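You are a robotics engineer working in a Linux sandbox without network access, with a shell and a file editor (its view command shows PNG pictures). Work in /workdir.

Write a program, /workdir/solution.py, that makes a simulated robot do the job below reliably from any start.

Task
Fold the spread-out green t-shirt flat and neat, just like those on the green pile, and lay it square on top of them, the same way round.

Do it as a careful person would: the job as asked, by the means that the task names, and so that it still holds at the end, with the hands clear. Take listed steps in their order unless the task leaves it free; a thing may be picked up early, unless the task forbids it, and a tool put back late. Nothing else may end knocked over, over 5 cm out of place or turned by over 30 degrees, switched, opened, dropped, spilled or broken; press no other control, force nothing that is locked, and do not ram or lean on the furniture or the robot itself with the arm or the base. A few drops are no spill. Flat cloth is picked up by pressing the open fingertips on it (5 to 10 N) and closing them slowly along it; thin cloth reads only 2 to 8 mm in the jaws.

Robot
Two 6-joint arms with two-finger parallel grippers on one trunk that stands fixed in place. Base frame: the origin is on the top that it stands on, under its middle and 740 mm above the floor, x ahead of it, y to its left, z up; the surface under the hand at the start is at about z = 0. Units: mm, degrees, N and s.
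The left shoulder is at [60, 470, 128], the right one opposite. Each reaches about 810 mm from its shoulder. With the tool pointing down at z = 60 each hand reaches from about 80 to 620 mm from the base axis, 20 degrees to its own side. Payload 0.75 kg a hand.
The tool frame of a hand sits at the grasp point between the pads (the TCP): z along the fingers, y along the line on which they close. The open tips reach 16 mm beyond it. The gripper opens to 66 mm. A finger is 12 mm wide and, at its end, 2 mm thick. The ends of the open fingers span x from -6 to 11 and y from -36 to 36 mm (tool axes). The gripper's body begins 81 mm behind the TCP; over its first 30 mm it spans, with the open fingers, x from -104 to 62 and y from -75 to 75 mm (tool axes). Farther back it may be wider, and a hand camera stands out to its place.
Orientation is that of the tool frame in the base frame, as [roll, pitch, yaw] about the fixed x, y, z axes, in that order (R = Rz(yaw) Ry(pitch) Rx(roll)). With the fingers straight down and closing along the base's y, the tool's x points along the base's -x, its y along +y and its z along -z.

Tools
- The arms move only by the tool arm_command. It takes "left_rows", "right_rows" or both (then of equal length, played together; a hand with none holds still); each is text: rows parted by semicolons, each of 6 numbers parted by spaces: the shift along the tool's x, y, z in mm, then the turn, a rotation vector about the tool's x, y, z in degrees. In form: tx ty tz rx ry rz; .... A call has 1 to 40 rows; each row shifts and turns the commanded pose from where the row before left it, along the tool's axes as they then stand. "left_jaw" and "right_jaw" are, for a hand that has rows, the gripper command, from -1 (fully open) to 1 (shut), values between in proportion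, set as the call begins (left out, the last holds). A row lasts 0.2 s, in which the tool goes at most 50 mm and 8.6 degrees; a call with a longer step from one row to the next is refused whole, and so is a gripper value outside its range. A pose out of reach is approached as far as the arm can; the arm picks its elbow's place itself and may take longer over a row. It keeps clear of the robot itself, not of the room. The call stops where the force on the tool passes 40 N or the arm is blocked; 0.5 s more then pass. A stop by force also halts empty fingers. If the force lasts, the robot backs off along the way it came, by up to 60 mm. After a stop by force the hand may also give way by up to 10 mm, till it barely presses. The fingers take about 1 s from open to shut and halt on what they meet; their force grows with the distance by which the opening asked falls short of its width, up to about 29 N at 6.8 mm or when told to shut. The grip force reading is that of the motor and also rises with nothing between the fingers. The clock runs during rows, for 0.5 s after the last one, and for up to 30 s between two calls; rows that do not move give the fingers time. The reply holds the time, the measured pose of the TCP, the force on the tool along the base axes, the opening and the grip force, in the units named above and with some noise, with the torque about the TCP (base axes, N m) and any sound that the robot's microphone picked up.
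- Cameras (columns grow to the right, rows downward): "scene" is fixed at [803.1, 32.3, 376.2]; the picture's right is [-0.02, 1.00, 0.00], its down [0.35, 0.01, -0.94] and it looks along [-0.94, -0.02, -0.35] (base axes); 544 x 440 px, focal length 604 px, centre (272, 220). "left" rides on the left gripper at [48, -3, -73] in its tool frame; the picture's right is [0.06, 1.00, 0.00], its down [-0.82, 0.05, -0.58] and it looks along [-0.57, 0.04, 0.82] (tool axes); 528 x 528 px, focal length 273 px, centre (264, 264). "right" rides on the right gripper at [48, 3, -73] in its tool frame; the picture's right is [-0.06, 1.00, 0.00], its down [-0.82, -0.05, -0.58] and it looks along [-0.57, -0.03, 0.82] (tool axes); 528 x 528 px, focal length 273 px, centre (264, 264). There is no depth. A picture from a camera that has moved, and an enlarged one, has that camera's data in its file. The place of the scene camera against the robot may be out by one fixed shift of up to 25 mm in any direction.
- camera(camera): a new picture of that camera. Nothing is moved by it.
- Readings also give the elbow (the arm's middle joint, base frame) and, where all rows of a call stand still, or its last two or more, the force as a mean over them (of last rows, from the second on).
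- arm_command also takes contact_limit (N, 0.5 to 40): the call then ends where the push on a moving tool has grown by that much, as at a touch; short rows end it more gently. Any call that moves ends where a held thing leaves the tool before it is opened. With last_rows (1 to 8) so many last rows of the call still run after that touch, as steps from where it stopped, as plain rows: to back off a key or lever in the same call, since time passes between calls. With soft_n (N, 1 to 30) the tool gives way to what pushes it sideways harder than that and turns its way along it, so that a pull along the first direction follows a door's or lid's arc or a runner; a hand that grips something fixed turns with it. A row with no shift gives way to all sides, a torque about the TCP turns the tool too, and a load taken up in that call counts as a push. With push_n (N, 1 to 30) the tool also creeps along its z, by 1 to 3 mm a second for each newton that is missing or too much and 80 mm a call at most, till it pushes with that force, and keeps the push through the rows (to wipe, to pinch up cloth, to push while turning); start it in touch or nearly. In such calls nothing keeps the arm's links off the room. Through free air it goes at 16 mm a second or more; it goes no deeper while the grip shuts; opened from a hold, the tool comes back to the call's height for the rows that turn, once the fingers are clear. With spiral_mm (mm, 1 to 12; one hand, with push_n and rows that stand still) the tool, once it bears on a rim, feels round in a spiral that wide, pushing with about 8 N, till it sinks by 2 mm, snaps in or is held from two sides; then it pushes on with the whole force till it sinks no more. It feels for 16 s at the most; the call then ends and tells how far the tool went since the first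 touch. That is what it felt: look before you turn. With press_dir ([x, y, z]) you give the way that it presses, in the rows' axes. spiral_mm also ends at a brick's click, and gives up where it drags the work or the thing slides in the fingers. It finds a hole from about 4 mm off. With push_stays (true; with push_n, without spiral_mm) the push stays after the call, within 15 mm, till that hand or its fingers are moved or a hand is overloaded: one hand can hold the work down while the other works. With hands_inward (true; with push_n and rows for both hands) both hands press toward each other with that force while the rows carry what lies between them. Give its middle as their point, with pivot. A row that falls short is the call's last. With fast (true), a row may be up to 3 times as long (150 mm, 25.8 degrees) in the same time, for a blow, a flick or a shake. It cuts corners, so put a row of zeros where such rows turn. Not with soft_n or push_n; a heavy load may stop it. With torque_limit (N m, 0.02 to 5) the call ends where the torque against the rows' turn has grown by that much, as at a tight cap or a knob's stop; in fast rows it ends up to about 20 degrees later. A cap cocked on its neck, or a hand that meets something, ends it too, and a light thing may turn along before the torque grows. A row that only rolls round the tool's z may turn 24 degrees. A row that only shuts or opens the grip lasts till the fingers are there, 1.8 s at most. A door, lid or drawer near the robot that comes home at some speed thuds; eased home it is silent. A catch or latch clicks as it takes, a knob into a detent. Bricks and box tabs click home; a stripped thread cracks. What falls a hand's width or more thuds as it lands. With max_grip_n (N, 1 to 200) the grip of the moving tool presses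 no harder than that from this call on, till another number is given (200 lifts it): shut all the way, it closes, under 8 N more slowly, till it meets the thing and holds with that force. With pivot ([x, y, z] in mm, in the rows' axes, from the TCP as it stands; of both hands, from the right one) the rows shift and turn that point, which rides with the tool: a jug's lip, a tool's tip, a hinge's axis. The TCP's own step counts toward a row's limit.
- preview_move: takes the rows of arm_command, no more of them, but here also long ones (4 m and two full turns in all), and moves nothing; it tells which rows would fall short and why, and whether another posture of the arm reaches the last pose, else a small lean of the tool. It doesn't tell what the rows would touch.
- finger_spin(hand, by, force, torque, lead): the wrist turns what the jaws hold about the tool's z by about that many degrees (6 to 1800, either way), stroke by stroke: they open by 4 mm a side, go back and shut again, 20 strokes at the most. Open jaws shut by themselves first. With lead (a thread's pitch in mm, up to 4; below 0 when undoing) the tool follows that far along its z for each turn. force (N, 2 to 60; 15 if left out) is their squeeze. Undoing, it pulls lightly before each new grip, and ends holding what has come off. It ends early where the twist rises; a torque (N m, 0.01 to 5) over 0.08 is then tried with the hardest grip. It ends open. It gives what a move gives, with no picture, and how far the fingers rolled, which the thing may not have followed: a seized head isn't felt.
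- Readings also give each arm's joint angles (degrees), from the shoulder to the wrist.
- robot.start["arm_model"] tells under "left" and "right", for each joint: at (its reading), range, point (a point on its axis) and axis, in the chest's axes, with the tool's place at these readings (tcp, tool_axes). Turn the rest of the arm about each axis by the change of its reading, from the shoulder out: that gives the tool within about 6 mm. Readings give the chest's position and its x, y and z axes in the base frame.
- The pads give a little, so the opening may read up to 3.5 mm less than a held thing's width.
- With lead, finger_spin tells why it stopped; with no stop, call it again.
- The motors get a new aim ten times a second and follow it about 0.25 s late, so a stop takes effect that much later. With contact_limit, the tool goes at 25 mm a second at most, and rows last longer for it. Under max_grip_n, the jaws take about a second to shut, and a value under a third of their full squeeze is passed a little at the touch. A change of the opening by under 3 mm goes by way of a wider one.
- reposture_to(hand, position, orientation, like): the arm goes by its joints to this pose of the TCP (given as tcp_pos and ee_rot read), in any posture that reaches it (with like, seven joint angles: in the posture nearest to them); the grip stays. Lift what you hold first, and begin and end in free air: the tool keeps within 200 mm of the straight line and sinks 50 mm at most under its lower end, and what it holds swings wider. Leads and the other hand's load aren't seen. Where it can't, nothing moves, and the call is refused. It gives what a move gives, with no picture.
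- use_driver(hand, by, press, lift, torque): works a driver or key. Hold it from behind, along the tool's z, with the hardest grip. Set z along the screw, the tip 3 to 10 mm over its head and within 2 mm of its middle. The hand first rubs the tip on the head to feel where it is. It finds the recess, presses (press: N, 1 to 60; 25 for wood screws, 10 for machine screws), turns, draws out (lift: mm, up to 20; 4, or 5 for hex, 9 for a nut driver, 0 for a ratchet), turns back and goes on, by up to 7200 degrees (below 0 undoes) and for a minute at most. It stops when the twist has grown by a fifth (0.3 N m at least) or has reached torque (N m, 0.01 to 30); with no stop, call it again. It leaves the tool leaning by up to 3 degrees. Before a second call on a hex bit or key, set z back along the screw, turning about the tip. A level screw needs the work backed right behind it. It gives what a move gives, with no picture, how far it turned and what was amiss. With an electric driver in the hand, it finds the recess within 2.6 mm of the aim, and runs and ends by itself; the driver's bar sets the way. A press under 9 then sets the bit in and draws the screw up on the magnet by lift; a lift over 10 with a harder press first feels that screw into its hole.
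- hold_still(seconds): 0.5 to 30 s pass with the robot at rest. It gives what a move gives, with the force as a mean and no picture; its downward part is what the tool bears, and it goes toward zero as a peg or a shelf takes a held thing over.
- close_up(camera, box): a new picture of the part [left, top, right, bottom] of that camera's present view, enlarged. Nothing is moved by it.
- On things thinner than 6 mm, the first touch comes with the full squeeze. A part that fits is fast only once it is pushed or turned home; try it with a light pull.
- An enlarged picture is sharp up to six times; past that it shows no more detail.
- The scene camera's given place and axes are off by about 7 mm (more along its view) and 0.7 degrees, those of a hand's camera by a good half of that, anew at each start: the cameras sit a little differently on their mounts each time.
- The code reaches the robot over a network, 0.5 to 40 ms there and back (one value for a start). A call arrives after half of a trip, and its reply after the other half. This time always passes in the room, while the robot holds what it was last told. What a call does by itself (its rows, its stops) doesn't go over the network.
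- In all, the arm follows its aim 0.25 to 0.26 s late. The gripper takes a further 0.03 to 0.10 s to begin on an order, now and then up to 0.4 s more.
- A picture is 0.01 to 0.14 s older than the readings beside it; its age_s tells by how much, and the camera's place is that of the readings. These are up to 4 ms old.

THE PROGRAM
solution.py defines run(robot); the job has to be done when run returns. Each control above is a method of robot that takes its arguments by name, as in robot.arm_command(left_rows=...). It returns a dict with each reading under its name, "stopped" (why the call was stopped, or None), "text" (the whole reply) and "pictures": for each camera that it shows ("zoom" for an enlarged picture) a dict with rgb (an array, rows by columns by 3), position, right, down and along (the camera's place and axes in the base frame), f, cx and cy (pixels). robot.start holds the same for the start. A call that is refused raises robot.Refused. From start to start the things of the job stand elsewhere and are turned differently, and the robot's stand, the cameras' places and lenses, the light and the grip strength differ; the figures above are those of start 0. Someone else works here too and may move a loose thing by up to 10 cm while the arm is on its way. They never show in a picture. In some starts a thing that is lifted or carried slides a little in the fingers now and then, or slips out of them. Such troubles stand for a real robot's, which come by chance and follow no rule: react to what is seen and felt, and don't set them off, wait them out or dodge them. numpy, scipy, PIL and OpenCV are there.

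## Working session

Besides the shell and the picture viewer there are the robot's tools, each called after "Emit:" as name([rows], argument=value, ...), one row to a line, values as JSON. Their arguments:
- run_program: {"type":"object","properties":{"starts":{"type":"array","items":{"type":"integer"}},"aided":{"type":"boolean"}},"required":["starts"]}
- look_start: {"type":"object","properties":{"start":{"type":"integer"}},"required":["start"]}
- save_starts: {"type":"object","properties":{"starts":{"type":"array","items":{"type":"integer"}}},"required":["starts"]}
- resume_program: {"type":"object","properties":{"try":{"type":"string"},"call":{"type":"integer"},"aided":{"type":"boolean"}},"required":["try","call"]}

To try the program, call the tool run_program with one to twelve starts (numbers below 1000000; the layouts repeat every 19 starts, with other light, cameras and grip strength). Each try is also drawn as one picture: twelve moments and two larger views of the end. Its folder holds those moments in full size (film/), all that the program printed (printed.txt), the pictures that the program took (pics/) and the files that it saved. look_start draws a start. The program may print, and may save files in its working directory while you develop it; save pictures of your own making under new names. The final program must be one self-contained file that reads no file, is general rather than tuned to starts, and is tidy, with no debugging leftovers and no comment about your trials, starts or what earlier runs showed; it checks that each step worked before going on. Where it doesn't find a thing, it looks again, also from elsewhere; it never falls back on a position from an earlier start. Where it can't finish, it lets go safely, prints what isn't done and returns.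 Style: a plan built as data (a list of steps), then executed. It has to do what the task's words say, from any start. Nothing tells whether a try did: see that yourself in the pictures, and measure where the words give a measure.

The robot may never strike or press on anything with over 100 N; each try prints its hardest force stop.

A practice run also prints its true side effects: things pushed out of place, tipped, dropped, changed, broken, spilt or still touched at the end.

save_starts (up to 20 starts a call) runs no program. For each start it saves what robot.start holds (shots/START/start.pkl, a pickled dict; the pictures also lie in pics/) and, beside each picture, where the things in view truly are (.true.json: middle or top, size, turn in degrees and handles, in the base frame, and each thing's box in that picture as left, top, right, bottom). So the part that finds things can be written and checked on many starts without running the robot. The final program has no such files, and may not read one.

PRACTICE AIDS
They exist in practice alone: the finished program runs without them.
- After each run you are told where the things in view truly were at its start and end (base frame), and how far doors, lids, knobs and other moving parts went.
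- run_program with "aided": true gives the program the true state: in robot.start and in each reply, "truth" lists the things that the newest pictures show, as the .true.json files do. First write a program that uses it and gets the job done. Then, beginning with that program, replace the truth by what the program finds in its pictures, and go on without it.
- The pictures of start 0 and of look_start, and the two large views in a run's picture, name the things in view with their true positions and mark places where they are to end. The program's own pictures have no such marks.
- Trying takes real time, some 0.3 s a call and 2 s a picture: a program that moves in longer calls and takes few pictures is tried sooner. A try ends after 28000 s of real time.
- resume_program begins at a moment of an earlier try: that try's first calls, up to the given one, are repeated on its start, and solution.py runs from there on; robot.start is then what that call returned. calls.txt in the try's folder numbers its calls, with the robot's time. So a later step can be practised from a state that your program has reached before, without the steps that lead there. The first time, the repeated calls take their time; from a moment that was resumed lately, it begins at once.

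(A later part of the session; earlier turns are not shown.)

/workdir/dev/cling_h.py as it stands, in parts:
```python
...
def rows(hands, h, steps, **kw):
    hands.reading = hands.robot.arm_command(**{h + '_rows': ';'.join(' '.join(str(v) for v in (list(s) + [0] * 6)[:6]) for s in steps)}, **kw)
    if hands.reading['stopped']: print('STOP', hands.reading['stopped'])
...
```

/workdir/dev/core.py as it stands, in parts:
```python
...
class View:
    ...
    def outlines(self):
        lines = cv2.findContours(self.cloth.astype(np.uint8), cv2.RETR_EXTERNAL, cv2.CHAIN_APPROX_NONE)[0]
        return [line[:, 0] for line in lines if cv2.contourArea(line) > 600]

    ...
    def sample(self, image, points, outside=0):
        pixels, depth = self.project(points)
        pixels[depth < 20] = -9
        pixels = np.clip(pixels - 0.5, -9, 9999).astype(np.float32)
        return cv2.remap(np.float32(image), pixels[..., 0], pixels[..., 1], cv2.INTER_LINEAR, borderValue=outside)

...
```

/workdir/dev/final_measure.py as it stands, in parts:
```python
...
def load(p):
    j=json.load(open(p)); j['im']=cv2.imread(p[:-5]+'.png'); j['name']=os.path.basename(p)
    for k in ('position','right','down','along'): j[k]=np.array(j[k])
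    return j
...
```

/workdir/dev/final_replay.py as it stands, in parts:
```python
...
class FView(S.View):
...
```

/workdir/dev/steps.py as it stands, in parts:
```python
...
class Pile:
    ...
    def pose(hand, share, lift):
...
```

```bash
cd /workdir; sed -n 560,900p solution.py
```

```text
    slant = at(place - [0, side * 215], 190), tool(side * 90)
    hands.travel({"left": slant, "right": aside("right")}, **jaws(HANDS, FULL_OPENING))
    views = [View(hands, "left")]
    for yaw in (side * 90.0, -side * 90.0):
        frame = tool(yaw, -35 * direction(yaw))
        poses = [(at(place - 110 * direction(yaw), z), frame) for z in range(370, 200, -20)]
        poses = [pose for pose in poses if hands.posture("left", pose) is not None]
        if not poses:
            raise Trouble("the pile is out of reach")
        hands.travel({"left": poses[0]}, **jaws(["left"], FULL_OPENING))
        views.append(View(hands, "left"))
    return views


def find_print(views, near):
    """The height at which the views agree on the print of a shirt, and the print's points."""
    grid = near + (np.stack(np.indices((160, 160)), -1) - 80) * 1.5
    masks = [cv2.GaussianBlur(np.float32(view.print), (0, 0), 1.0) for view in views]

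    def seen_at(z):
        points = np.dstack([grid, np.full(grid.shape[:2], z)])
        return np.array([view.sample(mask, points) for view, mask in zip(views, masks)])

    def agreement(z):
        seen = seen_at(z)
        return seen.min(0).sum() / (seen.max(0).sum() + 1)

    height = max(np.arange(16.0, 150.0), key=agreement)
    points = grid[seen_at(height).min(0) > 0.3]
    if len(points) < 80:
        raise Trouble("no folded shirt shows its print there")
    return height, points


class Pile:
    """The top of the pile: u runs from its middle toward the fold, away from the collar.

    At first sight the print, which lies toward the fold, tells which way that is; later the sight before does."""

    def __init__(self, views, near, before):
        self.top, self.print = find_print(views, near)
        mark = self.print.mean(0)
        patches = TopView(views[1:], self.top - 8, 1.5, agreement=0.9).patches()
        patches = [line for line in patches if cv2.pointPolygonTest(np.float32(line), tuple(mark), False) > 0]
        if not patches:
            raise Trouble("the pile's outline is not clear")
        middle, _, angle = cv2.minAreaRect(np.float32(patches[0]))
        toward_fold = mark - middle if before is None else before.frame.axes[0]
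        angle = max(angle + np.arange(-360, 360, 90), key=lambda a: direction(a) @ toward_fold)
        angle += slant_of(Frame(middle, angle).local(patches[0]))
        self.frame = Frame(middle, (angle + 180) % 360 - 180)
        self.length, self.width = np.ptp(self.frame.local(patches[0]), axis=0)
        if not (150 < self.length < 300 and 130 < self.width < 260):
            raise Trouble("what was taken for the pile is not the size of a folded shirt")

    def box(self, margin):
        corners = np.array([[1, 1], [1, -1], [-1, -1], [-1, 1]]) * (np.array([self.length, self.width]) / 2 + margin)
        return np.array([at(corner, z) for corner in self.frame.world(corners) for z in (0, self.top)])


# ---------------------------------------------------------------- handling cloth

PRESS, FIRM_PRESS = 7.0, 18.0
LIFT_OFF, TRUNK_CLEARANCE = 80.0, 95.0
# What the jaws read at the most with nothing in them, and at the least on all layers of the cross fold.
EMPTY, ALL_LAYERS = 0.7, 4.8
# A pinch across the cloth's edge: the inner finger lands a bite inside it, the outer one on the table.
# With scoop the hand moves that far inward as it shuts, so that the outer finger does all the gathering.
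# The shut jaws have to read at least the thickness.
Grip = namedtuple("Grip", "edge inward yaw opening bite lean z scoop thickness", defaults=(0.0, CLOTH_Z, 0.0, EMPTY))
# Where a pinched edge is laid, over what height and with what swing away from the trunk, and the hand's pose there.
Lay = namedtuple("Lay", "end height yaw lean swing", defaults=(0.0, 0.0))
# Shares of the way and of the height: an arc lifts a flap clear, a roll keeps what lies on it shut in.
ARC = [(0.06, 0.25), (0.28, 0.75), (0.5, 1.0), (0.72, 0.8), (0.94, 0.3), (1.0, 0.0)]
ROLL = [(0.04, 0.5), (0.22, 0.95), (0.5, 1.0), (0.78, 0.85), (0.96, 0.35), (1.0, 0.0)]


def lean_of(frame):
    return np.degrees(np.arccos(min(1.0, -frame[2, 2]))) * frame[:2, 2] / max(np.hypot(*frame[:2, 2]), 1e-6)


def reaching(hands, hand, place, yaw, lean=(0.0, 0.0), level=False):
    """The tool pose at a place, leaning out no more than the arm needs to reach it.

    With level, the lean keeps both fingertips at one height."""
    shoulder = hands.arms[hand].shoulder
    outward = unit((place - shoulder)[:2])
    if level and abs(direction(yaw) @ outward) > 0.5:
        outward = direction(yaw) * np.sign(direction(yaw) @ outward)
    for extra in np.arange(0.0, 80.0, 0.5):
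        frame = tool(yaw, np.asarray(lean) + extra * outward)
        if np.linalg.norm(place - WRIST_TO_TIP * frame[:, 2] - shoulder) < EASY_REACH:
            return np.asarray(place, float), frame
    raise Trouble(f"the {hand} hand cannot reach {np.round(place)}")


def move(hands, *stages, **options):
    """Leads the hands through stages, each of which gives a pose for every moving hand."""
    hands.follow({hand: [stage[hand] for stage in stages] for hand in stages[0]}, **options)


def grip_pose(hands, hand, grip, height):
    place = at(grip.edge + grip.inward * (grip.bite - grip.opening / 2), grip.z + height)
    return reaching(hands, hand, place, grip.yaw, grip.lean * direction(grip.yaw), level=height < 40)


def sighted(view, grip, outline):
    """The grip moved onto the edge that a close view shows, if the cloth still lies as it did."""
    points = view.on_plane(view.edge_pixels(), grip.z)
    across = (points - grip.edge) @ grip.inward
    beside = (points - grip.edge) @ [-grip.inward[1], grip.inward[0]]
    close = across[(np.abs(beside) < 6) & (np.abs(across) < 20)]
    known = outline[np.linalg.norm(outline - grip.edge, axis=1) < 70]
    if not len(close) or np.median(cKDTree(points).query(known)[0]) > 25:
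        raise Trouble("the shirt has been moved")
    return grip._replace(edge=grip.edge + np.median(close) * grip.inward)


def hover(hands, grips):
    """Brings the open fingertips close over the grips, making up for how far the arms fall short."""
    above = {hand: grip_pose(hands, hand, grip, 26) for hand, grip in grips.items()}
    openings = {key: value for hand, grip in grips.items() for key, value in jaws([hand], grip.opening).items()}
    move(hands, above, speed=100.0, **openings)
    close = {}
    for hand, grip in grips.items():
        place, frame = grip_pose(hands, hand, grip, 9)
        shortfall = np.clip(above[hand][0] - hands.tip(hand)[0], -10, [10, 10, 4])
        close[hand] = place + shortfall - 8 * frame[:, 2] * [1, 1, 0], frame
    move(hands, close, speed=60.0)


def press_down(hands, hand):
    """Lets the fingertips sink till they bear on what lies beneath; gives the options that keep up the push."""
    press = dict(push_n=PRESS, press_dir=[float(-z) for z in hands.tip(hand)[1][2]])
    for _ in range(5):
        hands.stay([hand], 6, **press)
        if hands.reading[hand + "_contact_force"][2] > PRESS:
            break
    return press


def press_and_shut(hands, hand, grip):
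    """Gives the point of the cloth on which the inner fingertip came down."""
    press = press_down(hands, hand)
    held = hands.tip(hand)[0][:2] + grip.inward * grip.opening / 2
    if grip.scoop:
        hands.settle_aim(hand)
        place, frame = hands.aimed_tip(hand)
        path = [(place + at(grip.inward * grip.scoop * share, 0), frame) for share in (0.5, 1.0, 1.0, 1.0, 1.0)]
        hands.follow({hand: path}, **press, **jaws([hand], 0))
    else:
        hands.stay([hand], 2, **press, **jaws([hand], 0))
    hands.settle_aim(hand)
    check_held(hands, [hand], grip.thickness)
    return held


def pinch(job, grips):
    """Pinches the cloth's edge with both hands, deeper at each new attempt; gives the points held."""
    hands = job.hands
    hands.travel({hand: grip_pose(hands, hand, grips[hand], 70) for hand in HANDS}, **jaws(HANDS, FULL_OPENING))
    more = 5.0 * job.attempt
    grips = {hand: grip._replace(opening=grip.opening + more, bite=grip.bite + more) for hand, grip in grips.items()}
    grips = {hand: sighted(job.view(hand), grip, job.outline) for hand, grip in grips.items()}
    hover(hands, grips)
    held = {hand: press_and_shut(hands, hand, grip) for hand, grip in grips.items()}
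    hands.trail = [{hand: (hands.aimed_tip(hand)[0] + 15 * UP, hands.aimed_tip(hand)[1]) for hand in HANDS}]
    return held


def check_held(hands, holding, thickness=EMPTY):
    for hand in holding:
        if hands.reading[hand + "_width"] < thickness:
            raise Trouble(f"the {hand} hand holds too little cloth")


def carry(hands, *stages, **options):
    move(hands, *stages, **options)
    hands.trail += stages
    check_held(hands, HANDS)


def steer(hands, *stages, **options):
    """Carries from stage to stage, making up for how far the soft arms trail sideways."""
    for stage in stages:
        lags = np.array([hands.aimed_tip(hand)[0] - hands.tip(hand)[0] for hand in HANDS])[:, :2]
        across = unit((stage["left"][0] - stage["right"][0])[:2])
        lags = np.clip(lags - np.outer((lags - lags.mean(0)) @ across, across), -25, 25)
        ahead = {hand: (stage[hand][0] + at(lag, 0), stage[hand][1]) for hand, lag in zip(HANDS, lags)}
        carry(hands, ahead, **options)


def shifted(hands, hand, shift, lean_kept=1.0):
    """The pose at which a hand aims, shifted, and leaning farther out if it has to."""
    place, frame = hands.aimed_tip(hand)
    lean = lean_of(frame)
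    yaw = heading(-(turn([-lean[1], lean[0], 0.0]) @ frame)[:, 0])
    return reaching(hands, hand, place + shift, yaw, lean_kept * lean)


def clinging(hands, opening):
    """Shuts and opens the lifted jaws; gives the hands whose fingers feel cloth or stir it."""
    hands.stay(HANDS, 1, **jaws(HANDS, 0))
    felt = {hand: hands.reading[hand + "_width"] > EMPTY for hand in HANDS}
    shut = {hand: View(hands, hand) for hand in HANDS}
    hands.stay(HANDS, 1, **jaws(HANDS, opening))
    return [hand for hand in HANDS if felt[hand] or View(hands, hand).change_at_tips(shut[hand]) > 0.07]


def wipe_off(hands, hand, away):
    """Presses the fingertips firmly down where they let go and spreads them, which strips the cloth off them."""
    above = hands.aimed_tip(hand)
    down = [shifted(hands, hand, (22 - LIFT_OFF) * UP), shifted(hands, hand, -at(away, LIFT_OFF))]
    hands.follow({hand: down}, **jaws([hand], 8))
    press = {**press_down(hands, hand), "push_n": FIRM_PRESS}
    hands.stay([hand], 4, **press)
    hands.stay([hand], 6, **press, **jaws([hand], 56))
    hands.settle_aim(hand)
    hands.follow({hand: [(above[0] + FIRM_PRESS / STIFFNESS * UP, above[1])]})


def shed(hands, opening, away):
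    """Cloth that has come up with a finger is wiped off, unless working the jaws has already freed it."""
    for attempt in range(ATTEMPTS + 1):
        caught = clinging(hands, opening)
        if not caught:
            return
        for hand in caught:
            print(f"Cloth clings to the {hand} hand.")
            if attempt:
                wipe_off(hands, hand, away)


def let_go(hands, opening, away, lean_kept=1.0):
    """Opens the jaws a little, draws them off the cloth's edge and lifts them."""
    hands.trail = []
    hands.stay(HANDS, 1, **jaws(HANDS, opening))
    move(hands, {hand: shifted(hands, hand, at(away, 22)) for hand in HANDS},
         {hand: shifted(hands, hand, at(away, LIFT_OFF), lean_kept) for hand in HANDS})
    shed(hands, opening, away)


def back_out(hands):
    """Takes what is still held back the way it came, lets it go and lifts the hands off it."""
    trail, hands.trail = hands.trail, []
    if trail:
        move(hands, *trail[::-1], speed=110.0)
    hands.stay(HANDS, 1, **jaws(HANDS, FULL_OPENING))
    rises = {hand: 110 - hands.aimed_tip(hand)[0][2] for hand in HANDS}
    if max(rises.values()) > 0:
        move(hands, {hand: shifted(hands, hand, rise * UP) for hand, rise in rises.items() if rise > 0})


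def fold_over(hands, grips, lays, arc, low, away):
    """Takes the pinched edge over to where it is to lie and lets it go."""
    starts = {hand: hands.tip(hand)[0][:2] for hand in HANDS}
    leans = {hand: lean_of(hands.aimed_tip(hand)[1]) @ direction(grips[hand].yaw) for hand in HANDS}

    def pose(hand, share, lift):
        grip, lay = grips[hand], lays[hand]
        place = starts[hand] + share * (lay.end - starts[hand])
        place[0] += lay.swing * np.interp(share, (0.28, 0.72, 0.94, 1.0), (0, 1, 0.8, 0))
        yaw = grip.yaw + share * (lay.yaw - grip.yaw)
        lean = (leans[hand] + share * (lay.lean - leans[hand])) * direction(yaw)
        lean[0] = min(lean[0], (place[0] - TRUNK_CLEARANCE) / 3.7)
        return reaching(hands, hand, at(place, CLOTH_Z + low * share + lift * lay.height), yaw, lean)

    stages = [{hand: pose(hand, *point) for hand in HANDS} for point in arc]
    carry(hands, *stages[:2], speed=110.0)
    carry(hands, *stages[2:], speed=110.0)
    let_go(hands, 24, away * unit(sum(lays[hand].end - starts[hand] for hand in HANDS)))


class Tow:
    """Both hands hold the folded shirt by the ends of its cross fold and draw it along."""

    def __init__(self, job, line):
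        """Line is 0 if the left hand takes the shirt's left corner, and -180 if it takes the right one."""
        hands, frame, points = job.hands, job.frame, job.points()
        self.hands, self.line, self.length = hands, line, np.ptp(points[:, 0])
        middle = middle_line(points, points[:, 0].max() - np.array([40, 60, 80]))
        off_middle = job.fold_line - 18 - 4 * job.attempt
        self.grips = {}
        for hand, side in SIDE.items():
            corner = side * direction(line)[0]
            edge = frame.world(edge_at(points, (0, middle + corner * off_middle), (1, 0)))
            self.grips[hand] = Grip(edge, job.way(180), frame.angle - 90, 56, 38, lean=22.0 if corner > 0 else -12.0,
                                    z=12.0, scoop=25.0, thickness=ALL_LAYERS - 1.5 * job.attempt)
        pinch(job, self.grips)
        tips = [hands.tip(hand)[0][:2] for hand in HANDS]
        self.span = np.linalg.norm(tips[0] - tips[1]) / 2
        self.start = Frame(np.mean(tips, 0), frame.angle)

    def stage(self, place, angle, z, lean=0.0, taut=3.0):
        """The middle of the fold at a place, with the shirt heading along angle."""
        poses = {}
        for hand, side in SIDE.items():
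            tip = at(Frame(place, angle + self.line).world([0, side * (self.span + taut)]), z)
            yaw = side * min(side * (angle - 90), EASY_ROLL + side * heading(tip - self.hands.arms[hand].shoulder))
            tilt = self.grips[hand].lean * direction(angle - 90) - lean * direction(angle)
            poses[hand] = reaching(self.hands, hand, tip, yaw, tilt)
        return poses

    def set_down(self, target, z, lean):
        """Leaves the fold's edge at the target's origin."""
        steer(self.hands, self.stage(target.world([-14, 0]), target.angle, z, lean, taut=0.0), speed=90.0)
        let_go(self.hands, 44, 20 * target.axes[0], 0.8)


# ---------------------------------------------------------------- the job

# The face-down shirt has its neck this far from the trunk and its side this far from the pile.
NECK_X, PILE_GAP = 74.0, 70.0
# The farthest from its shoulder that a hand can pinch.
FAR_REACH = 722.0
# Cloth that goes into the round of a fold: at the sleeve and across the shirt.
SLEEVE_ALLOWANCE, CROSS_ALLOWANCE = 15.0, 60.0
# How far the round of a fold bulges beyond its line: at the sides and at the cross fold.
SIDE_BULGE, CROSS_BULGE = 3.5, 5.0
ROLL_HEIGHT = 105.0
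# Where the cross fold is left between the two quarter turns.
SIDEWAYS = Frame((258.0, 45.0), 90.0)
# Both hands reach over a pile at this y; it is pushed with the fingertips at this height.
PILE_WITHIN_REACH, PUSH_Z = 193.0, 10.0
# A shirt that is drawn in from the right trails crookedly; its fold is aimed off by this much.
AIM_OFF, AIM_TURN = -5.0, -2.0


class Job:
    """What is known of the shirt and the pile.

    The shirt's frame has u running from the hem to the collar while it lies spread face up,
    from the collar to the hem once it lies face down, and from the collar to the cross fold at last."""

    def __init__(self, hands):
        self.hands, self.attempt = hands, 0
        self.frame = self.half = self.outline = self.pile = self.pile_home = None
        self.level, self.askew = CLOTH_Z, False

    @property
    def length(self):
```

```bash
cd /workdir; sed -n 900,1234p solution.py
```

```text
    def length(self):
        return self.half[NECK_PEAK, 0]

    @property
    def fold_line(self):
        """How far from the shirt's middle line its sides are folded."""
        return self.pile.width / 2 - SIDE_BULGE

    def points(self):
        return self.frame.local(self.outline)

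    def way(self, angle):
        return direction(self.frame.angle + angle)

    def view(self, hand):
        view = View(self.hands, hand)
        view.hide_points(self.pile.box(10))
        return view

    def see_shirt(self, level):
        """The outline of the shirt on the table, whose edge lies at about this level."""
        for stations in (OVERVIEW, SURVEY):
            views = look_from(self.hands, stations)
            for view in views:
                view.hide_points(self.pile.box(10))
            patches = TopView(views, level, 1.5).patches()
            if patches:
                return patches[0]
        raise Trouble("the shirt is not to be seen")

    def see_pile(self, near):
        """The top of the pile, sought at a place and then on either side of it."""
        for shift in (0.0, -70.0, 70.0):
            try:
                return Pile(look_down_on(self.hands, near + [0, shift]), near + [0, shift], self.pile)
            except Trouble as trouble:
                reason = trouble
        raise reason

    def accept(self, frame, outline, level):
        self.frame, self.outline, self.level = frame, outline, level

    def find_again(self):
        """Finds the pile and the shirt afresh, and makes sure that the shirt has kept its shape."""
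        if self.pile is None or self.outline is None:
            return
        self.pile = self.see_pile(self.pile.frame.origin)
        shape, outline = self.points()[::6], self.see_shirt(self.level)
        guess = Frame(self.frame.origin + middle_of(outline) - middle_of(self.outline), self.frame.angle)
        frame = fit_outline(outline[::3], shape, guess)
        if np.percentile(np.abs(edge_distance(frame.local(outline), shape)), 80) > 20:
            raise Trouble("the shirt has lost its shape")
        self.accept(frame, outline, self.level)


def survey(job):
    """Finds the spread shirt, the errors of the arms and the pile; each new attempt looks from higher up."""
    stations = [(np.add(place, [0, 0, 20 * job.attempt]), yaw, lean) for place, yaw, lean in SURVEY]
    views = look_from(job.hands, stations)
    frame, job.half, fits = calibrate(job.hands.arms, views)
    if np.sort(fits)[-2] > 3.0:
        raise Trouble("the views of the shirt do not agree")
    corners = frame.world(whole(job.half))
    top = TopView(views, 30.0, 4.0, agreement=0.7)
    top.erase(corners, 30.0)
    patches = top.patches()
    if not patches:
        raise Trouble("the pile is not to be seen")
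    job.pile = job.see_pile(middle_of(patches[0]))
    sides = zip(corners, np.roll(corners, -1, 0))
    job.accept(frame, np.vstack([np.linspace(a, b, 200, endpoint=False) for a, b in sides]), CLOTH_Z)


def face_down_frame(job):
    """Where the shirt is to lie face down: clear of the trunk and of the pile."""
    return Frame((NECK_X, min(0.0, job.pile.box(0)[:, 1].min() - PILE_GAP - job.half[HEM_CORNER, 1])), 0.0)


def turn_over(job):
    """Hangs the shirt from its shoulders and lays it face down with the collar toward the robot."""
    hands, shirt = job.hands, job.frame
    top_edge = job.half[CUFF_TOP:NECK_PEAK][::-1]
    v = job.half[HEM_CORNER, 1] + 29
    u = np.interp(v, top_edge[:, 1], top_edge[:, 0])
    held = pinch(job, {hand: Grip(shirt.world([u, side * v]), job.way(180 + side * 12), shirt.angle - side * 78, 40, 27)
                       for hand, side in SIDE.items()})
    span = np.linalg.norm(held["left"] - held["right"]) / 2
    start = (held["left"] + held["right"]) / 2
    end = face_down_frame(job).world([job.length - u, 0])

    def stage(x, z, lean, share=1.0, taut=8.0):
        line = Frame((x, start[1] + share * (end[1] - start[1])), (1 - share) * shirt.angle)
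        tips = {hand: at(line.world([0, side * (span + taut)]), z) for hand, side in SIDE.items()}
        return {hand: reaching(hands, hand, tip, line.angle - SIDE[hand] * 90, (lean, 0)) for hand, tip in tips.items()}

    carry(hands, stage(start[0] + 10, 50, 0, 0.0, 0.0))
    carry(hands, stage(start[0], 200, 25, 0.4), stage(start[0] + 20, 330, 50), stage(end[0] + u + 30, u + 25, 72))
    carry(hands, stage(end[0] + u / 2 + 50, u / 2 + 20, 45), stage(end[0] + 60, 50, 25), stage(end[0] + 5, 30, 25))
    carry(hands, stage(end[0], 12, 25, taut=-3.0), speed=80.0)
    let_go(hands, 30, (-24, 0))


def check_face_down(job):
    """Sets the frame on the middle line of the face-down shirt."""
    outline, shape = job.see_shirt(CLOTH_Z), whole(job.half) * [-1, 1] + [job.length, 0]
    points = outline[::3]
    body = fit_outline(points, shape, face_down_frame(job))
    local = body.local(points)
    if np.percentile(np.abs(edge_distance(local, shape)), 80) > 35:
        raise Trouble("the shirt does not lie spread face down")
    collar = fit_outline(points[(local[:, 0] < 90) & (np.abs(local[:, 1]) < 150)], shape, body, False)
    hem = fit_outline(points[local[:, 0] > job.length - 120], shape, body, False)
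    neck = body.world(np.clip(body.local(collar.origin), -10, 10))
    job.accept(Frame(neck, heading(hem.world([job.length - 60, 0]) - neck)), outline, CLOTH_Z)


def fold_side(job, hand):
    """Folds a side with its sleeve onto the back: the near hand takes the hem, the other one the sleeve."""
    hands, frame, points = job.hands, job.frame, job.points()
    side, other, line = SIDE[hand], HANDS[hand == "left"], job.fold_line
    hem = edge_at(points, extreme(points, (1, side)) - [18, 0], (0, side))
    widest = min(job.half[CUFF_TOP, 1] - 32, (side * points[:, 1]).max() - 18)
    for v in np.linspace(widest, line, 45):
        sleeve = edge_at(points, (0, side * v), (-1, 0))
        if np.linalg.norm(frame.world(sleeve) - hands.arms[other].shoulder[:2]) < FAR_REACH:
            break
    grips = {hand: Grip(frame.world(hem), job.way(-side * 90), frame.angle, 36, 23),
             other: Grip(frame.world(sleeve), job.way(-side * 18), frame.angle + side * 72, 38, 25)}
    held = pinch(job, grips)

    def lay(holder, allowance=0.0, twist=0.0, lean=0.0, swing=0.0):
        u, v = frame.local(held[holder]) * [1, side]
        end = frame.world([u, side * (2 * line + allowance - v)])
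        return Lay(end, 0.92 * (v - line), grips[holder].yaw - side * twist, lean, swing)

    fold_over(hands, grips, {hand: lay(hand), other: lay(other, SLEEVE_ALLOWANCE, 130, 32, 35)}, ARC, 16, 8)


def check_side(job, hand):
    """Follows the shirt by the half that was not touched."""
    side, outline = SIDE[hand], job.see_shirt(6.0)
    frame = fit_outline(outline[side * job.frame.local(outline)[:, 1] < -20][::3], job.points()[::6], job.frame)
    if abs((side * frame.local(outline)[:, 1]).max() - job.pile.width / 2) > 45:
        raise Trouble(f"the {hand} side does not lie folded in")
    job.accept(frame, outline, 6.0)


def collar_frame(job):
    """Where the collar is to lie once the upper half is folded over, facing the cross fold."""
    middle = middle_line(job.points(), job.length - np.array([60, 100, 140]))
    return Frame(job.frame.world([2 * job.pile.length + CROSS_ALLOWANCE, middle]), job.frame.angle + 180)


def fold_top(job):
    """Rolls the upper half over the lower one, which brings the print and the collar on top."""
    frame, points, collar = job.frame, job.points(), collar_frame(job)
    grips = {}
    for hand, side in SIDE.items():
        shoulder = edge_at(points, (0, edge_at(points, (50, 0), (0, side))[1] - side * 16), (-1, 0))
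        grips[hand] = Grip(frame.world(shoulder), job.way(-side * 15), frame.angle - side * 105, 50, 36, 30, 6.0)
    held = pinch(job, grips)
    middle, lays = middle_line(points, (50, 80, 110)) - 3, {}
    for hand, side in SIDE.items():
        u, v = frame.local(held[hand])
        lays[hand] = Lay(collar.world([u, middle - v - side * 4]), ROLL_HEIGHT, frame.angle - side * 78, 30)
    fold_over(job.hands, grips, lays, ROLL, 26, 20)


def check_folded(job, frame, level):
    """The shirt has to lie in this frame and be of about the size of those on the pile."""
    outline = job.see_shirt(level)
    if np.abs(np.ptp(frame.local(outline), axis=0) - [job.pile.length, job.pile.width]).max() > 65:
        raise Trouble("the shirt is not folded to the size of the others")
    job.accept(frame, outline, level)


def check_top(job):
    check_folded(job, collar_frame(job), 12.0)


def turn_sideways(job):
    """Draws the folded shirt flat through a quarter turn, as far as the hands can go round each other."""
    tow = Tow(job, -180)
    start = tow.start
    first, last = start.world([15, 0]), SIDEWAYS.world([-35, 0])
    carry(job.hands, tow.stage(start.origin, start.angle, 26, taut=0.0), tow.stage(first, start.angle, 26), speed=60.0)
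    turning = zip(np.linspace(first, last, 21), np.linspace(start.angle, SIDEWAYS.angle - 5, 21))
    carry(job.hands, *[tow.stage(place, angle, 26) for place, angle in turning][1:], speed=60.0)
    tow.set_down(SIDEWAYS, 24, 0)


def check_sideways(job):
    check_folded(job, Frame(SIDEWAYS.world([-job.pile.length, 0]), SIDEWAYS.angle), 14.0)


def slide_pile(job, goal):
    """Pushes the pile sideways by its lowest shirt until its middle is at the goal.

    The fingers come loose between stretches, so that they do not wedge the pile down."""
    hands, pile, start = job.hands, job.pile, job.pile.frame
    shift, twist = goal.origin - start.origin, goal.angle - start.angle

    def stage(gap, height):
        """A stage beside the pile, raised by as much as the arm now sags."""
        way = np.sign(shift[1]) * pile.frame.axes[1]
        place = at(pile.frame.origin - way * (pile.width / 2 + gap), height + np.clip(hands.sag("left"), -3, 15))
        return {"left": reaching(hands, "left", place, heading(way), 27 * way)}

    hands.travel({**stage(40, 125), "right": aside("right")}, **jaws(HANDS, FULL_OPENING))
    move(hands, stage(35, 28), speed=100.0)
    move(hands, stage(35, PUSH_Z), stage(25, PUSH_Z), speed=60.0)
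    for share in np.linspace(0, 1, int(np.linalg.norm(shift) / 70) + 2)[1:]:
        loose = stage(18, PUSH_Z)
        pile.frame = Frame(start.origin + share * shift, start.angle + share * twist)
        move(hands, loose, stage(-1, PUSH_Z), speed=60.0)
    move(hands, stage(25, PUSH_Z), stage(35, PUSH_Z + 15), stage(45, 145), speed=110.0)


def is_within_reach(pile):
    return pile.frame.origin[1] < PILE_WITHIN_REACH + 25


def draw_pile_in(job):
    """Brings the pile to where both hands reach over it."""
    job.pile = job.see_pile(job.pile.frame.origin)
    job.pile_home = job.pile_home or job.pile.frame
    if not is_within_reach(job.pile):
        slide_pile(job, Frame((job.pile_home.origin[0], PILE_WITHIN_REACH), job.pile_home.angle))


def check_pile_in(job):
    job.pile = job.see_pile(job.pile.frame.origin)
    if not is_within_reach(job.pile):
        raise Trouble("the pile has not come within reach")


def lay_on_pile(job):
    """Lifts the fold, leads the shirt round in front of the pile and draws it up onto the top."""
    hands, pile = job.hands, job.pile
    tow = Tow(job, 0)
    target = Frame(pile.frame.world([pile.length / 2, AIM_OFF]), pile.frame.angle + AIM_TURN)
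    start, z = tow.start, tow.length - 75

    def along(u, v, height, angle=0.0, lean=0.0):
        """A stage measured from the middle of the pile's near edge."""
        return tow.stage(target.world([u - pile.length, v]), target.angle + angle, height, lean)

    lifted, beside = start.world([-0.7 * z, 0]), target.world([-50 - pile.length, -165])
    carry(hands, tow.stage(start.origin, start.angle, 40, taut=0.0),
          tow.stage(start.world([-0.35 * z, 0]), start.angle, 0.7 * z), tow.stage(lifted, start.angle, z), speed=130.0)
    carry(hands, tow.stage((lifted + beside) / 2, (start.angle + target.angle) / 2, z), along(-50, -165, z, -3),
          along(-50, 25, z, -5), speed=100.0)
    steer(hands, along(-35, 0, z), along(30, 0, z), along(110, 0, pile.top + 85), speed=90.0)
    steer(hands, along(pile.length - 45, 0, pile.top + 60, lean=15), speed=90.0)
    tow.set_down(Frame(target.world([-CROSS_BULGE, 0]), target.angle), pile.top + 26, 15)


def check_on_pile(job):
    """The top has to be higher now, with its print where that of the shirt beneath was."""
    pile = job.pile
    laid = job.see_pile(pile.frame.origin)
    shift = pile.frame.local(laid.print).mean(0) - pile.frame.local(pile.print).mean(0)
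    if laid.top < pile.top + 12:
        raise Trouble("the shirt does not lie on the pile")
    job.outline = None
    job.askew = np.linalg.norm(shift) > 28 or abs(heading(pile.frame.axes @ laid.frame.axes[0])) > 10


def put_pile_back(job):
    if job.pile_home is not None and np.linalg.norm(job.pile.frame.origin - job.pile_home.origin) > 25:
        slide_pile(job, Frame(job.pile_home.origin, job.pile_home.angle + 3))


def check_pile_back(job):
    job.pile.frame = Frame(job.see_pile(job.pile_home.origin).frame.origin, job.pile_home.angle)
    if np.linalg.norm(job.pile.frame.origin - job.pile_home.origin) > 30:
        raise Trouble("the pile is not back in its place")


def clear_hands(job):
    job.hands.travel({hand: aside(hand) for hand in HANDS}, **jaws(HANDS, FULL_OPENING))


# ---------------------------------------------------------------- the plan

Step = namedtuple("Step", "name act check", defaults=(None,))

PLAN = [Step("find the shirt and the pile", survey),
        Step("turn the shirt face down", turn_over, check_face_down),
        Step("fold the left side in", partial(fold_side, hand="left"), partial(check_side, hand="left")),
        Step("fold the right side in", partial(fold_side, hand="right"), partial(check_side, hand="right")),
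        Step("fold the upper half over", fold_top, check_top),
        Step("turn the folded shirt sideways", turn_sideways, check_sideways),
        Step("draw the pile within reach", draw_pile_in, check_pile_in),
        Step("lay the shirt on the pile", lay_on_pile, check_on_pile),
        Step("put the pile back", put_pile_back, check_pile_back),
        Step("take the hands clear", clear_hands)]


def perform(job, step, troubles):
    """Does a step and checks it; after a mishap it backs out, looks again and tries anew."""
    for job.attempt in range(ATTEMPTS):
        if job.attempt:
            back_out(job.hands)
            job.find_again()
        try:
            step.act(job)
            if step.check:
                step.check(job)
            return
        except troubles as trouble:
            print(f"While trying to {step.name}: {trouble}.")
    raise Trouble(f"{ATTEMPTS} attempts failed")


def give_up(job, troubles):
    """Lets go and leaves the pile in its place, as far as that can be done."""
    for action in (lambda: back_out(job.hands), lambda: job.hands.stay(HANDS, 1, **jaws(HANDS, FULL_OPENING)),
                   lambda: put_pile_back(job), lambda: clear_hands(job)):
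        try:
            action()
        except troubles as trouble:
            print(f"While giving up: {trouble}.")


def run(robot):
    job, troubles = Job(Hands(robot)), (Trouble, robot.Refused)
    for number, step in enumerate(PLAN):
        try:
            perform(job, step, troubles)
        except troubles as trouble:
            give_up(job, troubles)
            print(f"Gave up, as {trouble}. Not done: " + "; ".join(left.name for left in PLAN[number:]) + ".")
            return
    print("Not done: the shirt lies askew on the pile." if job.askew else "The shirt lies folded on the pile.")
```

```bash
cd /workdir; cat dev/stages.py; echo ------; cat dev/final_replay.py; echo ------; cat dev/final.sh; echo -----; cat dev/final_exact.py | head -60; ls runs/066_start354; cat runs/066_start354/printed.txt | head -40; nproc
```

```text
import sys; sys.path.insert(0,'/workdir/dev')
from final_replay import *
rows=[]
for r in sys.argv[1:]:
    d=glob.glob(f'/workdir/runs/{r}')[0]
    P=sorted(glob.glob(d+'/pics/*_left.json')+glob.glob(d+'/pics/*_right.json')); J=[json.load(open(p)) for p in P]
    ov=[i for i,j in enumerate(J) if j['position'][2]>400 and abs(abs(j['position'][1])-165)<40 and j['along'][2]<-0.9]
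    groups=[]
    for i in ov:
        if groups and i-groups[-1][-1]==1 and len(groups[-1])<4: groups[-1].append(i)
        else: groups.append([i])
    tiles=[]
    for g in [g for g in groups if len(g)==4]:
        V=[FView(P[i]) for i in g]
        u,v=np.meshgrid(570-np.arange(360)*1.5,270-np.arange(360)*1.5,indexing='ij'); pts=np.dstack([u,v,np.full(u.shape,10.)])
        best=np.zeros(u.shape); im=np.zeros(u.shape+(3,))
        for w in V:
            hid=np.zeros(w.cloth.shape,np.uint8)
            for f in (S.FINGER_IN_PICTURE,S.FINGER_IN_PICTURE*[-1,1]+[1,0]): cv2.fillPoly(hid,[np.int32(f*528)],1)
            o=pts-w.pose[0]; s=(o[...,2]**2/(o*o).sum(-1))*(w.sample(hid,pts,1)==0)*(1.3 if 'left' in w.name else 1)
            c=np.dstack([w.sample(w.rgb[...,k],pts) for k in (2,1,0)]); m=s>best; im[m]=c[m]; best[m]=s[m]
        im=np.uint8(np.clip(im*1.15,0,255)); cv2.putText(im,r.split('start')[1]+' '+V[0].name[:3],(5,20),0,0.6,(0,0,255),2); tiles.append(im)
    tiles=(tiles+[np.zeros((360,360,3),np.uint8)]*6)[:6]; rows.append(np.hstack(tiles))
cv2.imwrite('/workdir/pics/t.png',np.vstack(rows))
------
"""Rebuilds the program's views from a try's saved pictures (camera places as given, no calibration)."""
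import sys,glob,json,os,cv2,numpy as np,importlib.util
spec=importlib.util.spec_from_file_location('S',os.environ.get('SOL','/workdir/solution.py')); S=importlib.util.module_from_spec(spec); spec.loader.exec_module(S)
class FView(S.View):
    def __init__(s,p):
        j=json.load(open(p)); s.name=os.path.basename(p); s.j=j
        s.rgb=cv2.imread(p[:-5]+'.png')[...,::-1].copy(); s.focal=j['f']; s.middle=np.array([j['cx'],j['cy']])
        s.pose=np.array(j['position']),S.Rotation.from_matrix(np.c_[j['right'],j['down'],j['along']]).as_matrix()
        red,green,blue=cv2.split(cv2.GaussianBlur(s.rgb.astype(np.float32),(0,0),0.8))
        s.cloth=((green-red)>0.11*(green+red+20))&(green>blue)
        s.print=s.enclosed()&(red>0.62*green)&(red>0.8*np.median(np.r_[green[s.cloth],255]))
        s.hidden=np.zeros(s.cloth.shape,np.uint8)
    def camera(s,errors=None): return s.pose
def trios(r):
    P=sorted(glob.glob(r+'/pics/*_left.json')); J=[json.load(open(p)) for p in P]
    return [[FView(p) for p in P[i:i+3]] for i in range(len(P)-2) if J[i]['along'][1]<-0.4 and J[i+1]['along'][2]<-0.97 and J[i+2]['along'][2]<-0.97 and J[i]['position'][1]>300][-2:]
def align(T,z):
    """Shifts the cameras so that they agree on the print's drone at height z."""
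    cs=[]
    for v in T:
        r,g,b=np.moveaxis(np.float32(v.rgb),-1,0); px=np.argwhere(v.print&(b<0.72*r))[:,::-1]+0.5; p=v.on_plane(px,z)
        p=p[np.linalg.norm(p-np.median(p,0),axis=1)<55]; cs.append((np.percentile(p,2,0)+np.percentile(p,98,0))/2)
    return [np.r_[np.mean(cs[1:],0)-c,0] for c in cs],np.mean(cs[1:],0)
if __name__=='__main__':
  for r in sorted(sum((glob.glob(f'/workdir/runs/{a}_start*') for a in sys.argv[1:]),[])):
    b,a=trios(r); sh,c=align(b,60)
    for T in (b,a):
        for v,d in zip(T,sh): v.pose=(v.pose[0]+d,v.pose[1])
    near=c-[20,0]
    try: P=S.Pile(b,near,None); L=S.Pile(a,near,P)
    except S.Trouble as t: print(r[-6:],t); continue
    print(r.split('start')[1],'top',P.top,L.top,'n',len(P.print),len(L.print),'pile print',P.frame.local(P.print).mean(0).round(),'shift',(P.frame.local(L.print).mean(0)-P.frame.local(P.print).mean(0)).round(),
      'turn %.1f'%S.heading(P.frame.axes@L.frame.axes[0]),'origin',P.frame.local(L.frame.origin).round(),'size %.0f %.0f -> %.0f %.0f'%(P.length,P.width,L.length,L.width))
------
cd /workdir/dev; cat core.py steps.py | grep -vE '^\s*(note|scene|profile)\(' > ../solution.py
-----
"""Replays the program's seeing on a try's saved pictures, with joints recovered from the camera places."""
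import sys,glob,json,os,cv2,pickle,numpy as np
sys.path.insert(0,'/workdir/dev')
from final_replay import S
def rebuild(run,start):
    st=pickle.load(open(f'/workdir/shots/{start}/start.pkl','rb'))
    class R: pass
    robot=R(); robot.start=st; hands=S.Hands(robot); mounts={}
    axes=lambda j:S.Rotation.from_matrix(np.c_[j['right'],j['down'],j['along']]).as_matrix()
    for h in S.HANDS:
        p,f=hands.arms[h].chain(hands.joints(h))[:2]; j=st['pictures'][h]; mounts[h]=f.T@(np.array(j['position'])-p),f.T@axes(j)
    shots=[]
    for p in sorted(glob.glob(run+'/pics/*.json')):
        n,h=os.path.basename(p)[:-5].split('_')
        if int(n)==0: continue
        j=json.load(open(p)); j['rgb']=cv2.imread(p[:-5]+'.png')[...,::-1].copy(); j['position']=np.array(j['position'])
        f=axes(j)@mounts[h][1].T; tcp=j['position']-f@mounts[h][0]
        shots.append((int(n),h,j,hands.posture(h,(tcp+f@S.TIP,f))))
    def view(i):
        n,h,j,q=shots[i]; o=[s for s in shots if abs(s[0]-n)==1 and s[1]!=h]; other=S.HANDS[h=='left']
        Q={h:q,other:o[0][3] if o else hands.posture(other,S.aside(other))}
        hands.joints=lambda k:Q[k]; robot.camera=lambda camera:{'pictures':{h:j}}
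        return S.View(hands,h)
    return hands,shots,view
if __name__=='__main__':
    run=sys.argv[1]; hands,shots,view=rebuild(run,run.split('start')[1])
    L=[i for i,s in enumerate(shots[:-2]) if s[1]=='left' and s[2]['along'][1]<-0.4 and s[2]['position'][1]>300 and shots[i+1][2]['along'][2]<-0.97 and shots[i+1][1]=='left'][-2:]
    V=[view(i) for i in range(12)]; T=[[view(i+k) for k in range(3)] for i in L]
    print('fits',S.calibrate(hands.arms,V)[2].round(1))
    P=S.Pile(T[0],np.array([380.,193.])); Q=S.Pile(T[1],P.frame.origin)
    for X in (P,Q): print('top',X.top,'origin',X.frame.origin.round(),'angle %.1f'%X.frame.angle,'size %.0f %.0f'%(X.length,X.width),'n',len(X.print),'mark - middle',(X.print.mean(0)-X.frame.origin).round(1))
    print('shift',P.frame.local(Q.print).mean(0)-P.frame.local(P.print).mean(0),'turn',S.heading(P.frame.axes@Q.frame.axes[0]))
calls.txt
film
film.png
pics
printed.txt
solution.py
The shirt lies folded on the pile.
2
```

```bash
cd /workdir; cat > dev/stage_sizes.py <<'EOF'
import sys; sys.path.insert(0,'/workdir/dev')
from final_replay import *
import pickle
from multiprocessing import Pool
def outline(V,z):
    u,v=np.meshgrid(600-np.arange(400)*1.5,200-np.arange(320)*1.5,indexing='ij'); pts=np.dstack([u,v,np.full(u.shape,z)])
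    best=np.zeros(u.shape); m=np.zeros(u.shape,bool)
    for w in V:
        hid=np.zeros(w.cloth.shape,np.uint8)
        for f in (S.FINGER_IN_PICTURE,S.FINGER_IN_PICTURE*[-1,1]+[1,0]): cv2.fillPoly(hid,[np.int32(f*528)],1)
        o=pts-w.pose[0]; s=(o[...,2]**2/(o*o).sum(-1))*(w.sample(hid,pts,1)==0)*(3 if 'left' in w.name else 1)
        filled=cv2.fillPoly(np.zeros(w.cloth.shape,np.uint8),w.outlines(),1)
        c=w.sample(filled,pts)>0.5; k=s>best; m[k]=c[k]; best[k]=s[k]
    n,l,st,_=cv2.connectedComponentsWithStats(np.uint8(m)); m=l==1+np.argmax(st[1:,4])
    return np.c_[u[m],v[m]]
def one(d):
    P=sorted(glob.glob(d+'/pics/*_left.json')+glob.glob(d+'/pics/*_right.json')); J=[json.load(open(p)) for p in P]
    ov=[i for i,j in enumerate(J) if j['position'][2]>400 and abs(abs(j['position'][1])-165)<40 and j['along'][2]<-0.9]
    groups=[]
    for i in ov:
        if groups and i-groups[-1][-1]==1 and len(groups[-1])<4: groups[-1].append(i)
        else: groups.append([i])
    groups=[g for g in groups if len(g)==4]
    out=[]
    for g in groups:
        p=outline([FView(P[i]) for i in g],8.)
        out.append(p)
    return d,out
if __name__=='__main__':
    R=sorted(sum((glob.glob(f'/workdir/runs/{a}_start*') for a in sys.argv[1:]),[])); R=[r for r in R if os.path.isdir(r+'/pics')]
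    with Pool(2) as pool: res=pool.map(one,R)
    pickle.dump(res,open('/workdir/dev/stage_sizes.pkl','wb'))
    for d,out in res: print(d.split('/')[-1],[tuple(np.ptp(p,axis=0).round().astype(int)) for p in out])
EOF
time timeout 200 python3 dev/stage_sizes.py 047 048 066 | sed 's/np.int64//g'
```

```text
047_start332 [((452), (446)), ((448), (345)), ((448), (214)), ((226), (182)), ((201), (213))]
047_start333 [((460), (448)), ((456), (339)), ((465), (232)), ((254), (244)), ((200), (252))]
047_start334 [((441), (446)), ((442), (348)), ((436), (207)), ((242), (220)), ((192), (237)), ((194), (230))]
047_start335 [((448), (465)), ((444), (362)), ((454), (201)), ((226), (200)), ((198), (238))]
047_start336 [((436), (434)), ((430), (356)), ((430), (208)), ((244), (213)), ((208), (238))]
047_start337 [((430), (429)), ((430), (429)), ((430), (334)), ((430), (195)), ((236), (200)), ((204), (236))]
047_start338 [((446), (453)), ((444), (357)), ((442), (195)), ((225), (190)), ((184), (243))]
047_start339 [((444), (447)), ((446), (356)), ((441), (192)), ((234), (204)), ((194), (242))]
047_start340 [((436), (436)), ((435), (344)), ((438), (218)), ((231), (220)), ((192), (255))]
047_start341 [((435), (432)), ((446), (357)), ((452), (234)), ((236), (231)), ((189), (282))]
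047_start342 [((454), (446)), ((454), (350)), ((450), (198)), ((250), (204)), ((207), (242))]
047_start346 [((450), (450)), ((448), (362)), ((454), (204)), ((237), (204)), ((192), (237))]
048_start264733 [((446), (422)), ((446), (336)), ((447), (189)), ((196), (176))]
048_start343 [((454), (423)), ((447), (320)), ((453), (192)), ((230), (207)), ((201), (202))]
048_start344 [((458), (448)), ((454), (363)), ((458), (210)), ((242), (213)), ((212), (249))]
048_start345 [((440), (435)), ((444), (336)), ((441), (183)), ((232), (196)), ((190), (216))]
048_start347 [((465), (459)), ((465), (390)), ((464), (220)), ((262), (219)), ((200), (268))]
048_start348 [((440), (402)), ((446), (316)), ((442), (186)), ((244), (200)), ((220), (219))]
048_start349 [((440), (436)), ((438), (356)), ((436), (200)), ((224), (201)), ((198), (231))]
048_start350 [((440), (411)), ((441), (346)), ((440), (219)), ((242), (219)), ((207), (267))]
048_start500011 [((426), (400)), ((430), (327)), ((430), (206)), ((228), (210)), ((194), (250))]
048_start731905 [((448), (424)), ((450), (333)), ((450), (183)), ((258), (198)), ((213), (213))]
048_start88120 [((436), (464)), ((442), (381)), ((436), (214)), ((243), (220)), ((190), (258))]
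048_start999001 [((436), (450)), ((440), (362)), ((441), (194)), ((238), (196)), ((177), (242))]
066_start120457 [((456), (440)), ((456), (332)), ((454), (200)), ((232), (218)), ((207), (225)), ((219), (222))]
066_start351 [((446), (448)), ((447), (342)), ((447), (212)), ((228), (178)), ((207), (219))]
066_start352 [((453), (448)), ((452), (336)), ((460), (234)), ((246), (238)), ((189), (236))]
066_start353 [((444), (447)), ((447), (357)), ((452), (201)), ((240), (216)), ((194), (228))]
066_start354 [((448), (454)), ((444), (348)), ((446), (216)), ((228), (213)), ((216), (234))]
066_start355 [((436), (447)), ((440), (363)), ((438), (201)), ((232), (200)), ((190), (243))]
066_start356 [((452), (442)), ((452), (441)), ((450), (357)), ((454), (206)), ((244), (198)), ((216), (234))]
066_start377810 [((446), (420)), ((442), (324)), ((448), (192)), ((232), (195)), ((196), (236))]
066_start590223 [((434), (432)), ((440), (354)), ((440), (208)), ((220), (212)), ((201), (243))]
066_start643118 [((462), (405)), ((462), (322)), ((460), (202)), ((268), (216)), ((237), (231))]
066_start812906 [((465), (448)), ((458), (336)), ((462), (225)), ((261), (236)), ((192), (256))]
066_start947775 [((430), (434)), ((438), (345)), ((441), (216)), ((238), (222)), ((192), (267))]
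real	0m10.522s
user	0m16.464s
sys	0m1.423s
```

```bash
cd /workdir; cat > dev/stage_prof.py <<'EOF'
import pickle,numpy as np
res=pickle.load(open('/workdir/dev/stage_sizes.pkl','rb')); rows=[]
for d,out in res:
    c=[p for p in out if np.ptp(p[:,0])>400 and np.ptp(p[:,1])<260]
    if not c: continue
    p=c[-1]; u0,u1=np.percentile(p[:,0],[0.3,99.7]); row=[]
    for u in (u0+45,u0+90,u0+150,(u0+u1)/2,u1-120,u1-70,u1-30):
        s=p[np.abs(p[:,0]-u)<6,1]; row.append(np.ptp(s))
    rows.append(row); print('%16s'%d.split('/')[-1],np.round(row))
print(np.mean(rows,0).round(1),np.std(rows,0).round(1))
EOF
python3 dev/stage_prof.py; SOL=/workdir/solution.py timeout 200 python3 dev/final_replay.py 047 066 2>&1 | cut -c1-200
```

```text
    047_start332 [194. 174. 158. 162. 160. 159. 154.]
    047_start333 [178. 178. 170. 194. 216. 214. 210.]
    047_start334 [146. 156. 158. 172. 202. 202. 202.]
    047_start335 [182. 190. 194. 200. 168. 165. 160.]
    047_start336 [198. 201. 196. 196. 189. 184. 182.]
    047_start337 [168. 180. 184. 192. 171. 170. 170.]
    047_start338 [178. 184. 186. 190. 158. 158. 153.]
    047_start339 [146. 164. 170. 178. 182. 180. 182.]
    047_start340 [165. 196. 202. 210. 182. 176. 172.]
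    047_start341 [201. 207. 207. 210. 196. 195. 194.]
    047_start342 [159. 180. 184. 195. 184. 186. 182.]
    047_start346 [180. 188. 192. 202. 174. 166. 160.]
 048_start264733 [177. 176. 176. 178. 183. 182. 178.]
    048_start343 [166. 160. 154. 150. 190. 186. 186.]
    048_start344 [190. 198. 201. 207. 184. 183. 176.]
    048_start345 [158. 159. 160. 166. 172. 176. 176.]
    048_start347 [204. 210. 210. 208. 182. 182. 178.]
    048_start348 [165. 170. 174. 180. 178. 178. 177.]
    048_start349 [164. 172. 183. 194. 186. 186. 183.]
    048_start350 [196. 204. 207. 212. 176. 174. 172.]
 048_start500011 [177. 189. 198. 202. 182. 182. 183.]
 048_start731905 [159. 159. 156. 162. 183. 183. 180.]
  048_start88120 [184. 194. 200. 206. 177. 177. 177.]
 048_start999001 [160. 177. 183. 192. 172. 172. 171.]
 066_start120457 [150. 153. 164. 174. 196. 194. 189.]
    066_start351 [192. 170. 160. 164. 154. 153. 153.]
    066_start352 [164. 166. 164. 186. 214. 213. 213.]
    066_start353 [160. 168. 168. 170. 200. 200. 194.]
    066_start354 [202. 198. 195. 201. 168. 162. 158.]
    066_start355 [188. 192. 190. 194. 184. 183. 177.]
    066_start356 [186. 186. 188. 194. 182. 177. 168.]
 066_start377810 [176. 180. 184. 190. 174. 174. 172.]
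 066_start590223 [186. 190. 195. 202. 190. 186. 174.]
 066_start643118 [171. 171. 172. 182. 186. 186. 180.]
 066_start812906 [168. 174. 172. 198. 207. 210. 207.]
 066_start947775 [178. 186. 194. 201. 176. 174. 171.]
[175.5 180.6 181.9 189.3 182.8 181.3 178.2] [15.8 14.9 16.2 15.8 13.9 14.3 14.6]
332 top 61.0 93.0 n 2065 965 pile print [29. -3.] shift [3. 6.] turn -1.0 origin [ 8. -2.] size 216 178 -> 212 181
333 top 60.0 101.0 n 1970 1238 pile print [22. -2.] shift [-12.   6.] turn -4.5 origin [4. 7.] size 217 179 -> 214 177
334 top 61.0 92.0 n 1699 1000 pile print [23. -2.] shift [-1. -5.] turn 2.0 origin [13. -6.] size 212 175 -> 212 180
335 top 60.0 92.0 n 2179 1119 pile print [28. -2.] shift [-3. 12.] turn 0.7 origin [3. 1.] size 214 179 -> 209 191
336 top 61.0 97.0 n 1845 1150 pile print [25. -2.] shift [3. 5.] turn -0.7 origin [7. 2.] size 210 176 -> 201 187
337 top 60.0 96.0 n 2129 1043 pile print [28. -1.] shift [1. 7.] turn -0.9 origin [5. 3.] size 210 175 -> 200 178
338 top 61.0 98.0 n 2032 748 pile print [28. -3.] shift [-24.  -8.] turn 3.2 origin [ 6. -6.] size 208 173 -> 202 177
339 top 61.0 96.0 n 1863 955 pile print [25. -2.] shift [-3. 11.] turn -3.7 origin [-1.  4.] size 216 178 -> 212 171
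340 top 61.0 89.0 n 1535 941 pile print [25. -4.] shift [-1. -7.] turn 3.8 origin [10. -9.] size 214 178 -> 217 186
341 top 62.0 97.0 n 1906 1179 pile print [26. -4.] shift [-7.  3.] turn -0.7 origin [ 5. -3.] size 218 183 -> 219 183
342 top 61.0 92.0 n 1999 1182 pile print [28. -3.] shift [-6.  3.] turn 1.0 origin [ 3. -1.] size 222 182 -> 225 182
346 top 61.0 94.0 n 2142 853 pile print [28. -3.] shift [-18.   1.] turn 2.6 origin [ 4. -6.] size 217 178 -> 215 186
120457 top 61.0 98.0 n 2083 875 pile print [25. -2.] shift [-19.   8.] turn 2.0 origin [ 6. -4.] size 220 183 -> 216 181
351 top 62.0 93.0 n 1818 1049 pile print [28. -3.] shift [-0. 11.] turn 0.2 origin [7. 2.] size 213 176 -> 210 184
352 top 60.0 100.0 n 1816 1063 pile print [22. -1.] shift [-1.  1.] turn -1.1 origin [3. 3.] size 214 176 -> 202 167
353 top 62.0 98.0 n 1880 1141 pile print [25. -1.] shift [-4.  9.] turn 2.5 origin [10. -3.] size 219 181 -> 212 184
354 top 61.0 93.0 n 2137 1168 pile print [28. -2.] shift [1. 8.] turn -5.8 origin [ 7. 14.] size 215 179 -> 214 212
355 top 63.0 96.0 n 1851 830 pile print [26. -3.] shift [-11.   5.] turn 2.9 origin [11. -4.] size 211 177 -> 219 173
356 top 62.0 104.0 n 1619 585 pile print [30. -3.] shift [-4.  7.] turn 1.3 origin [ 2. -4.] size 218 183 -> 208 198
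377810 top 59.0 93.0 n 2164 1040 pile print [29. -1.] shift [-4. 12.] turn 2.0 origin [ 5. -0.] size 216 179 -> 211 186
590223 top 62.0 92.0 n 1730 1236 pile print [26. -2.] shift [2. 2.] turn -1.5 origin [10.  2.] size 214 179 -> 213 192
643118 top 62.0 103.0 n 1685 900 pile print [25. -4.] shift [-9.  2.] turn -1.4 origin [5. 3.] size 221 183 -> 220 174
812906 top 61.0 99.0 n 1926 1261 pile print [23. -1.] shift [-7. -3.] turn 1.9 origin [ 6. -2.] size 212 175 -> 210 171
947775 top 61.0 90.0 n 1972 1121 pile print [25. -4.] shift [-16.   5.] turn -1.7 origin [ 1. -2.] size 213 176 -> 235 176
```

```bash
cd /workdir; python3 dev/final_measure2.py 047 066 >/dev/null
```

```text
(no output)
```

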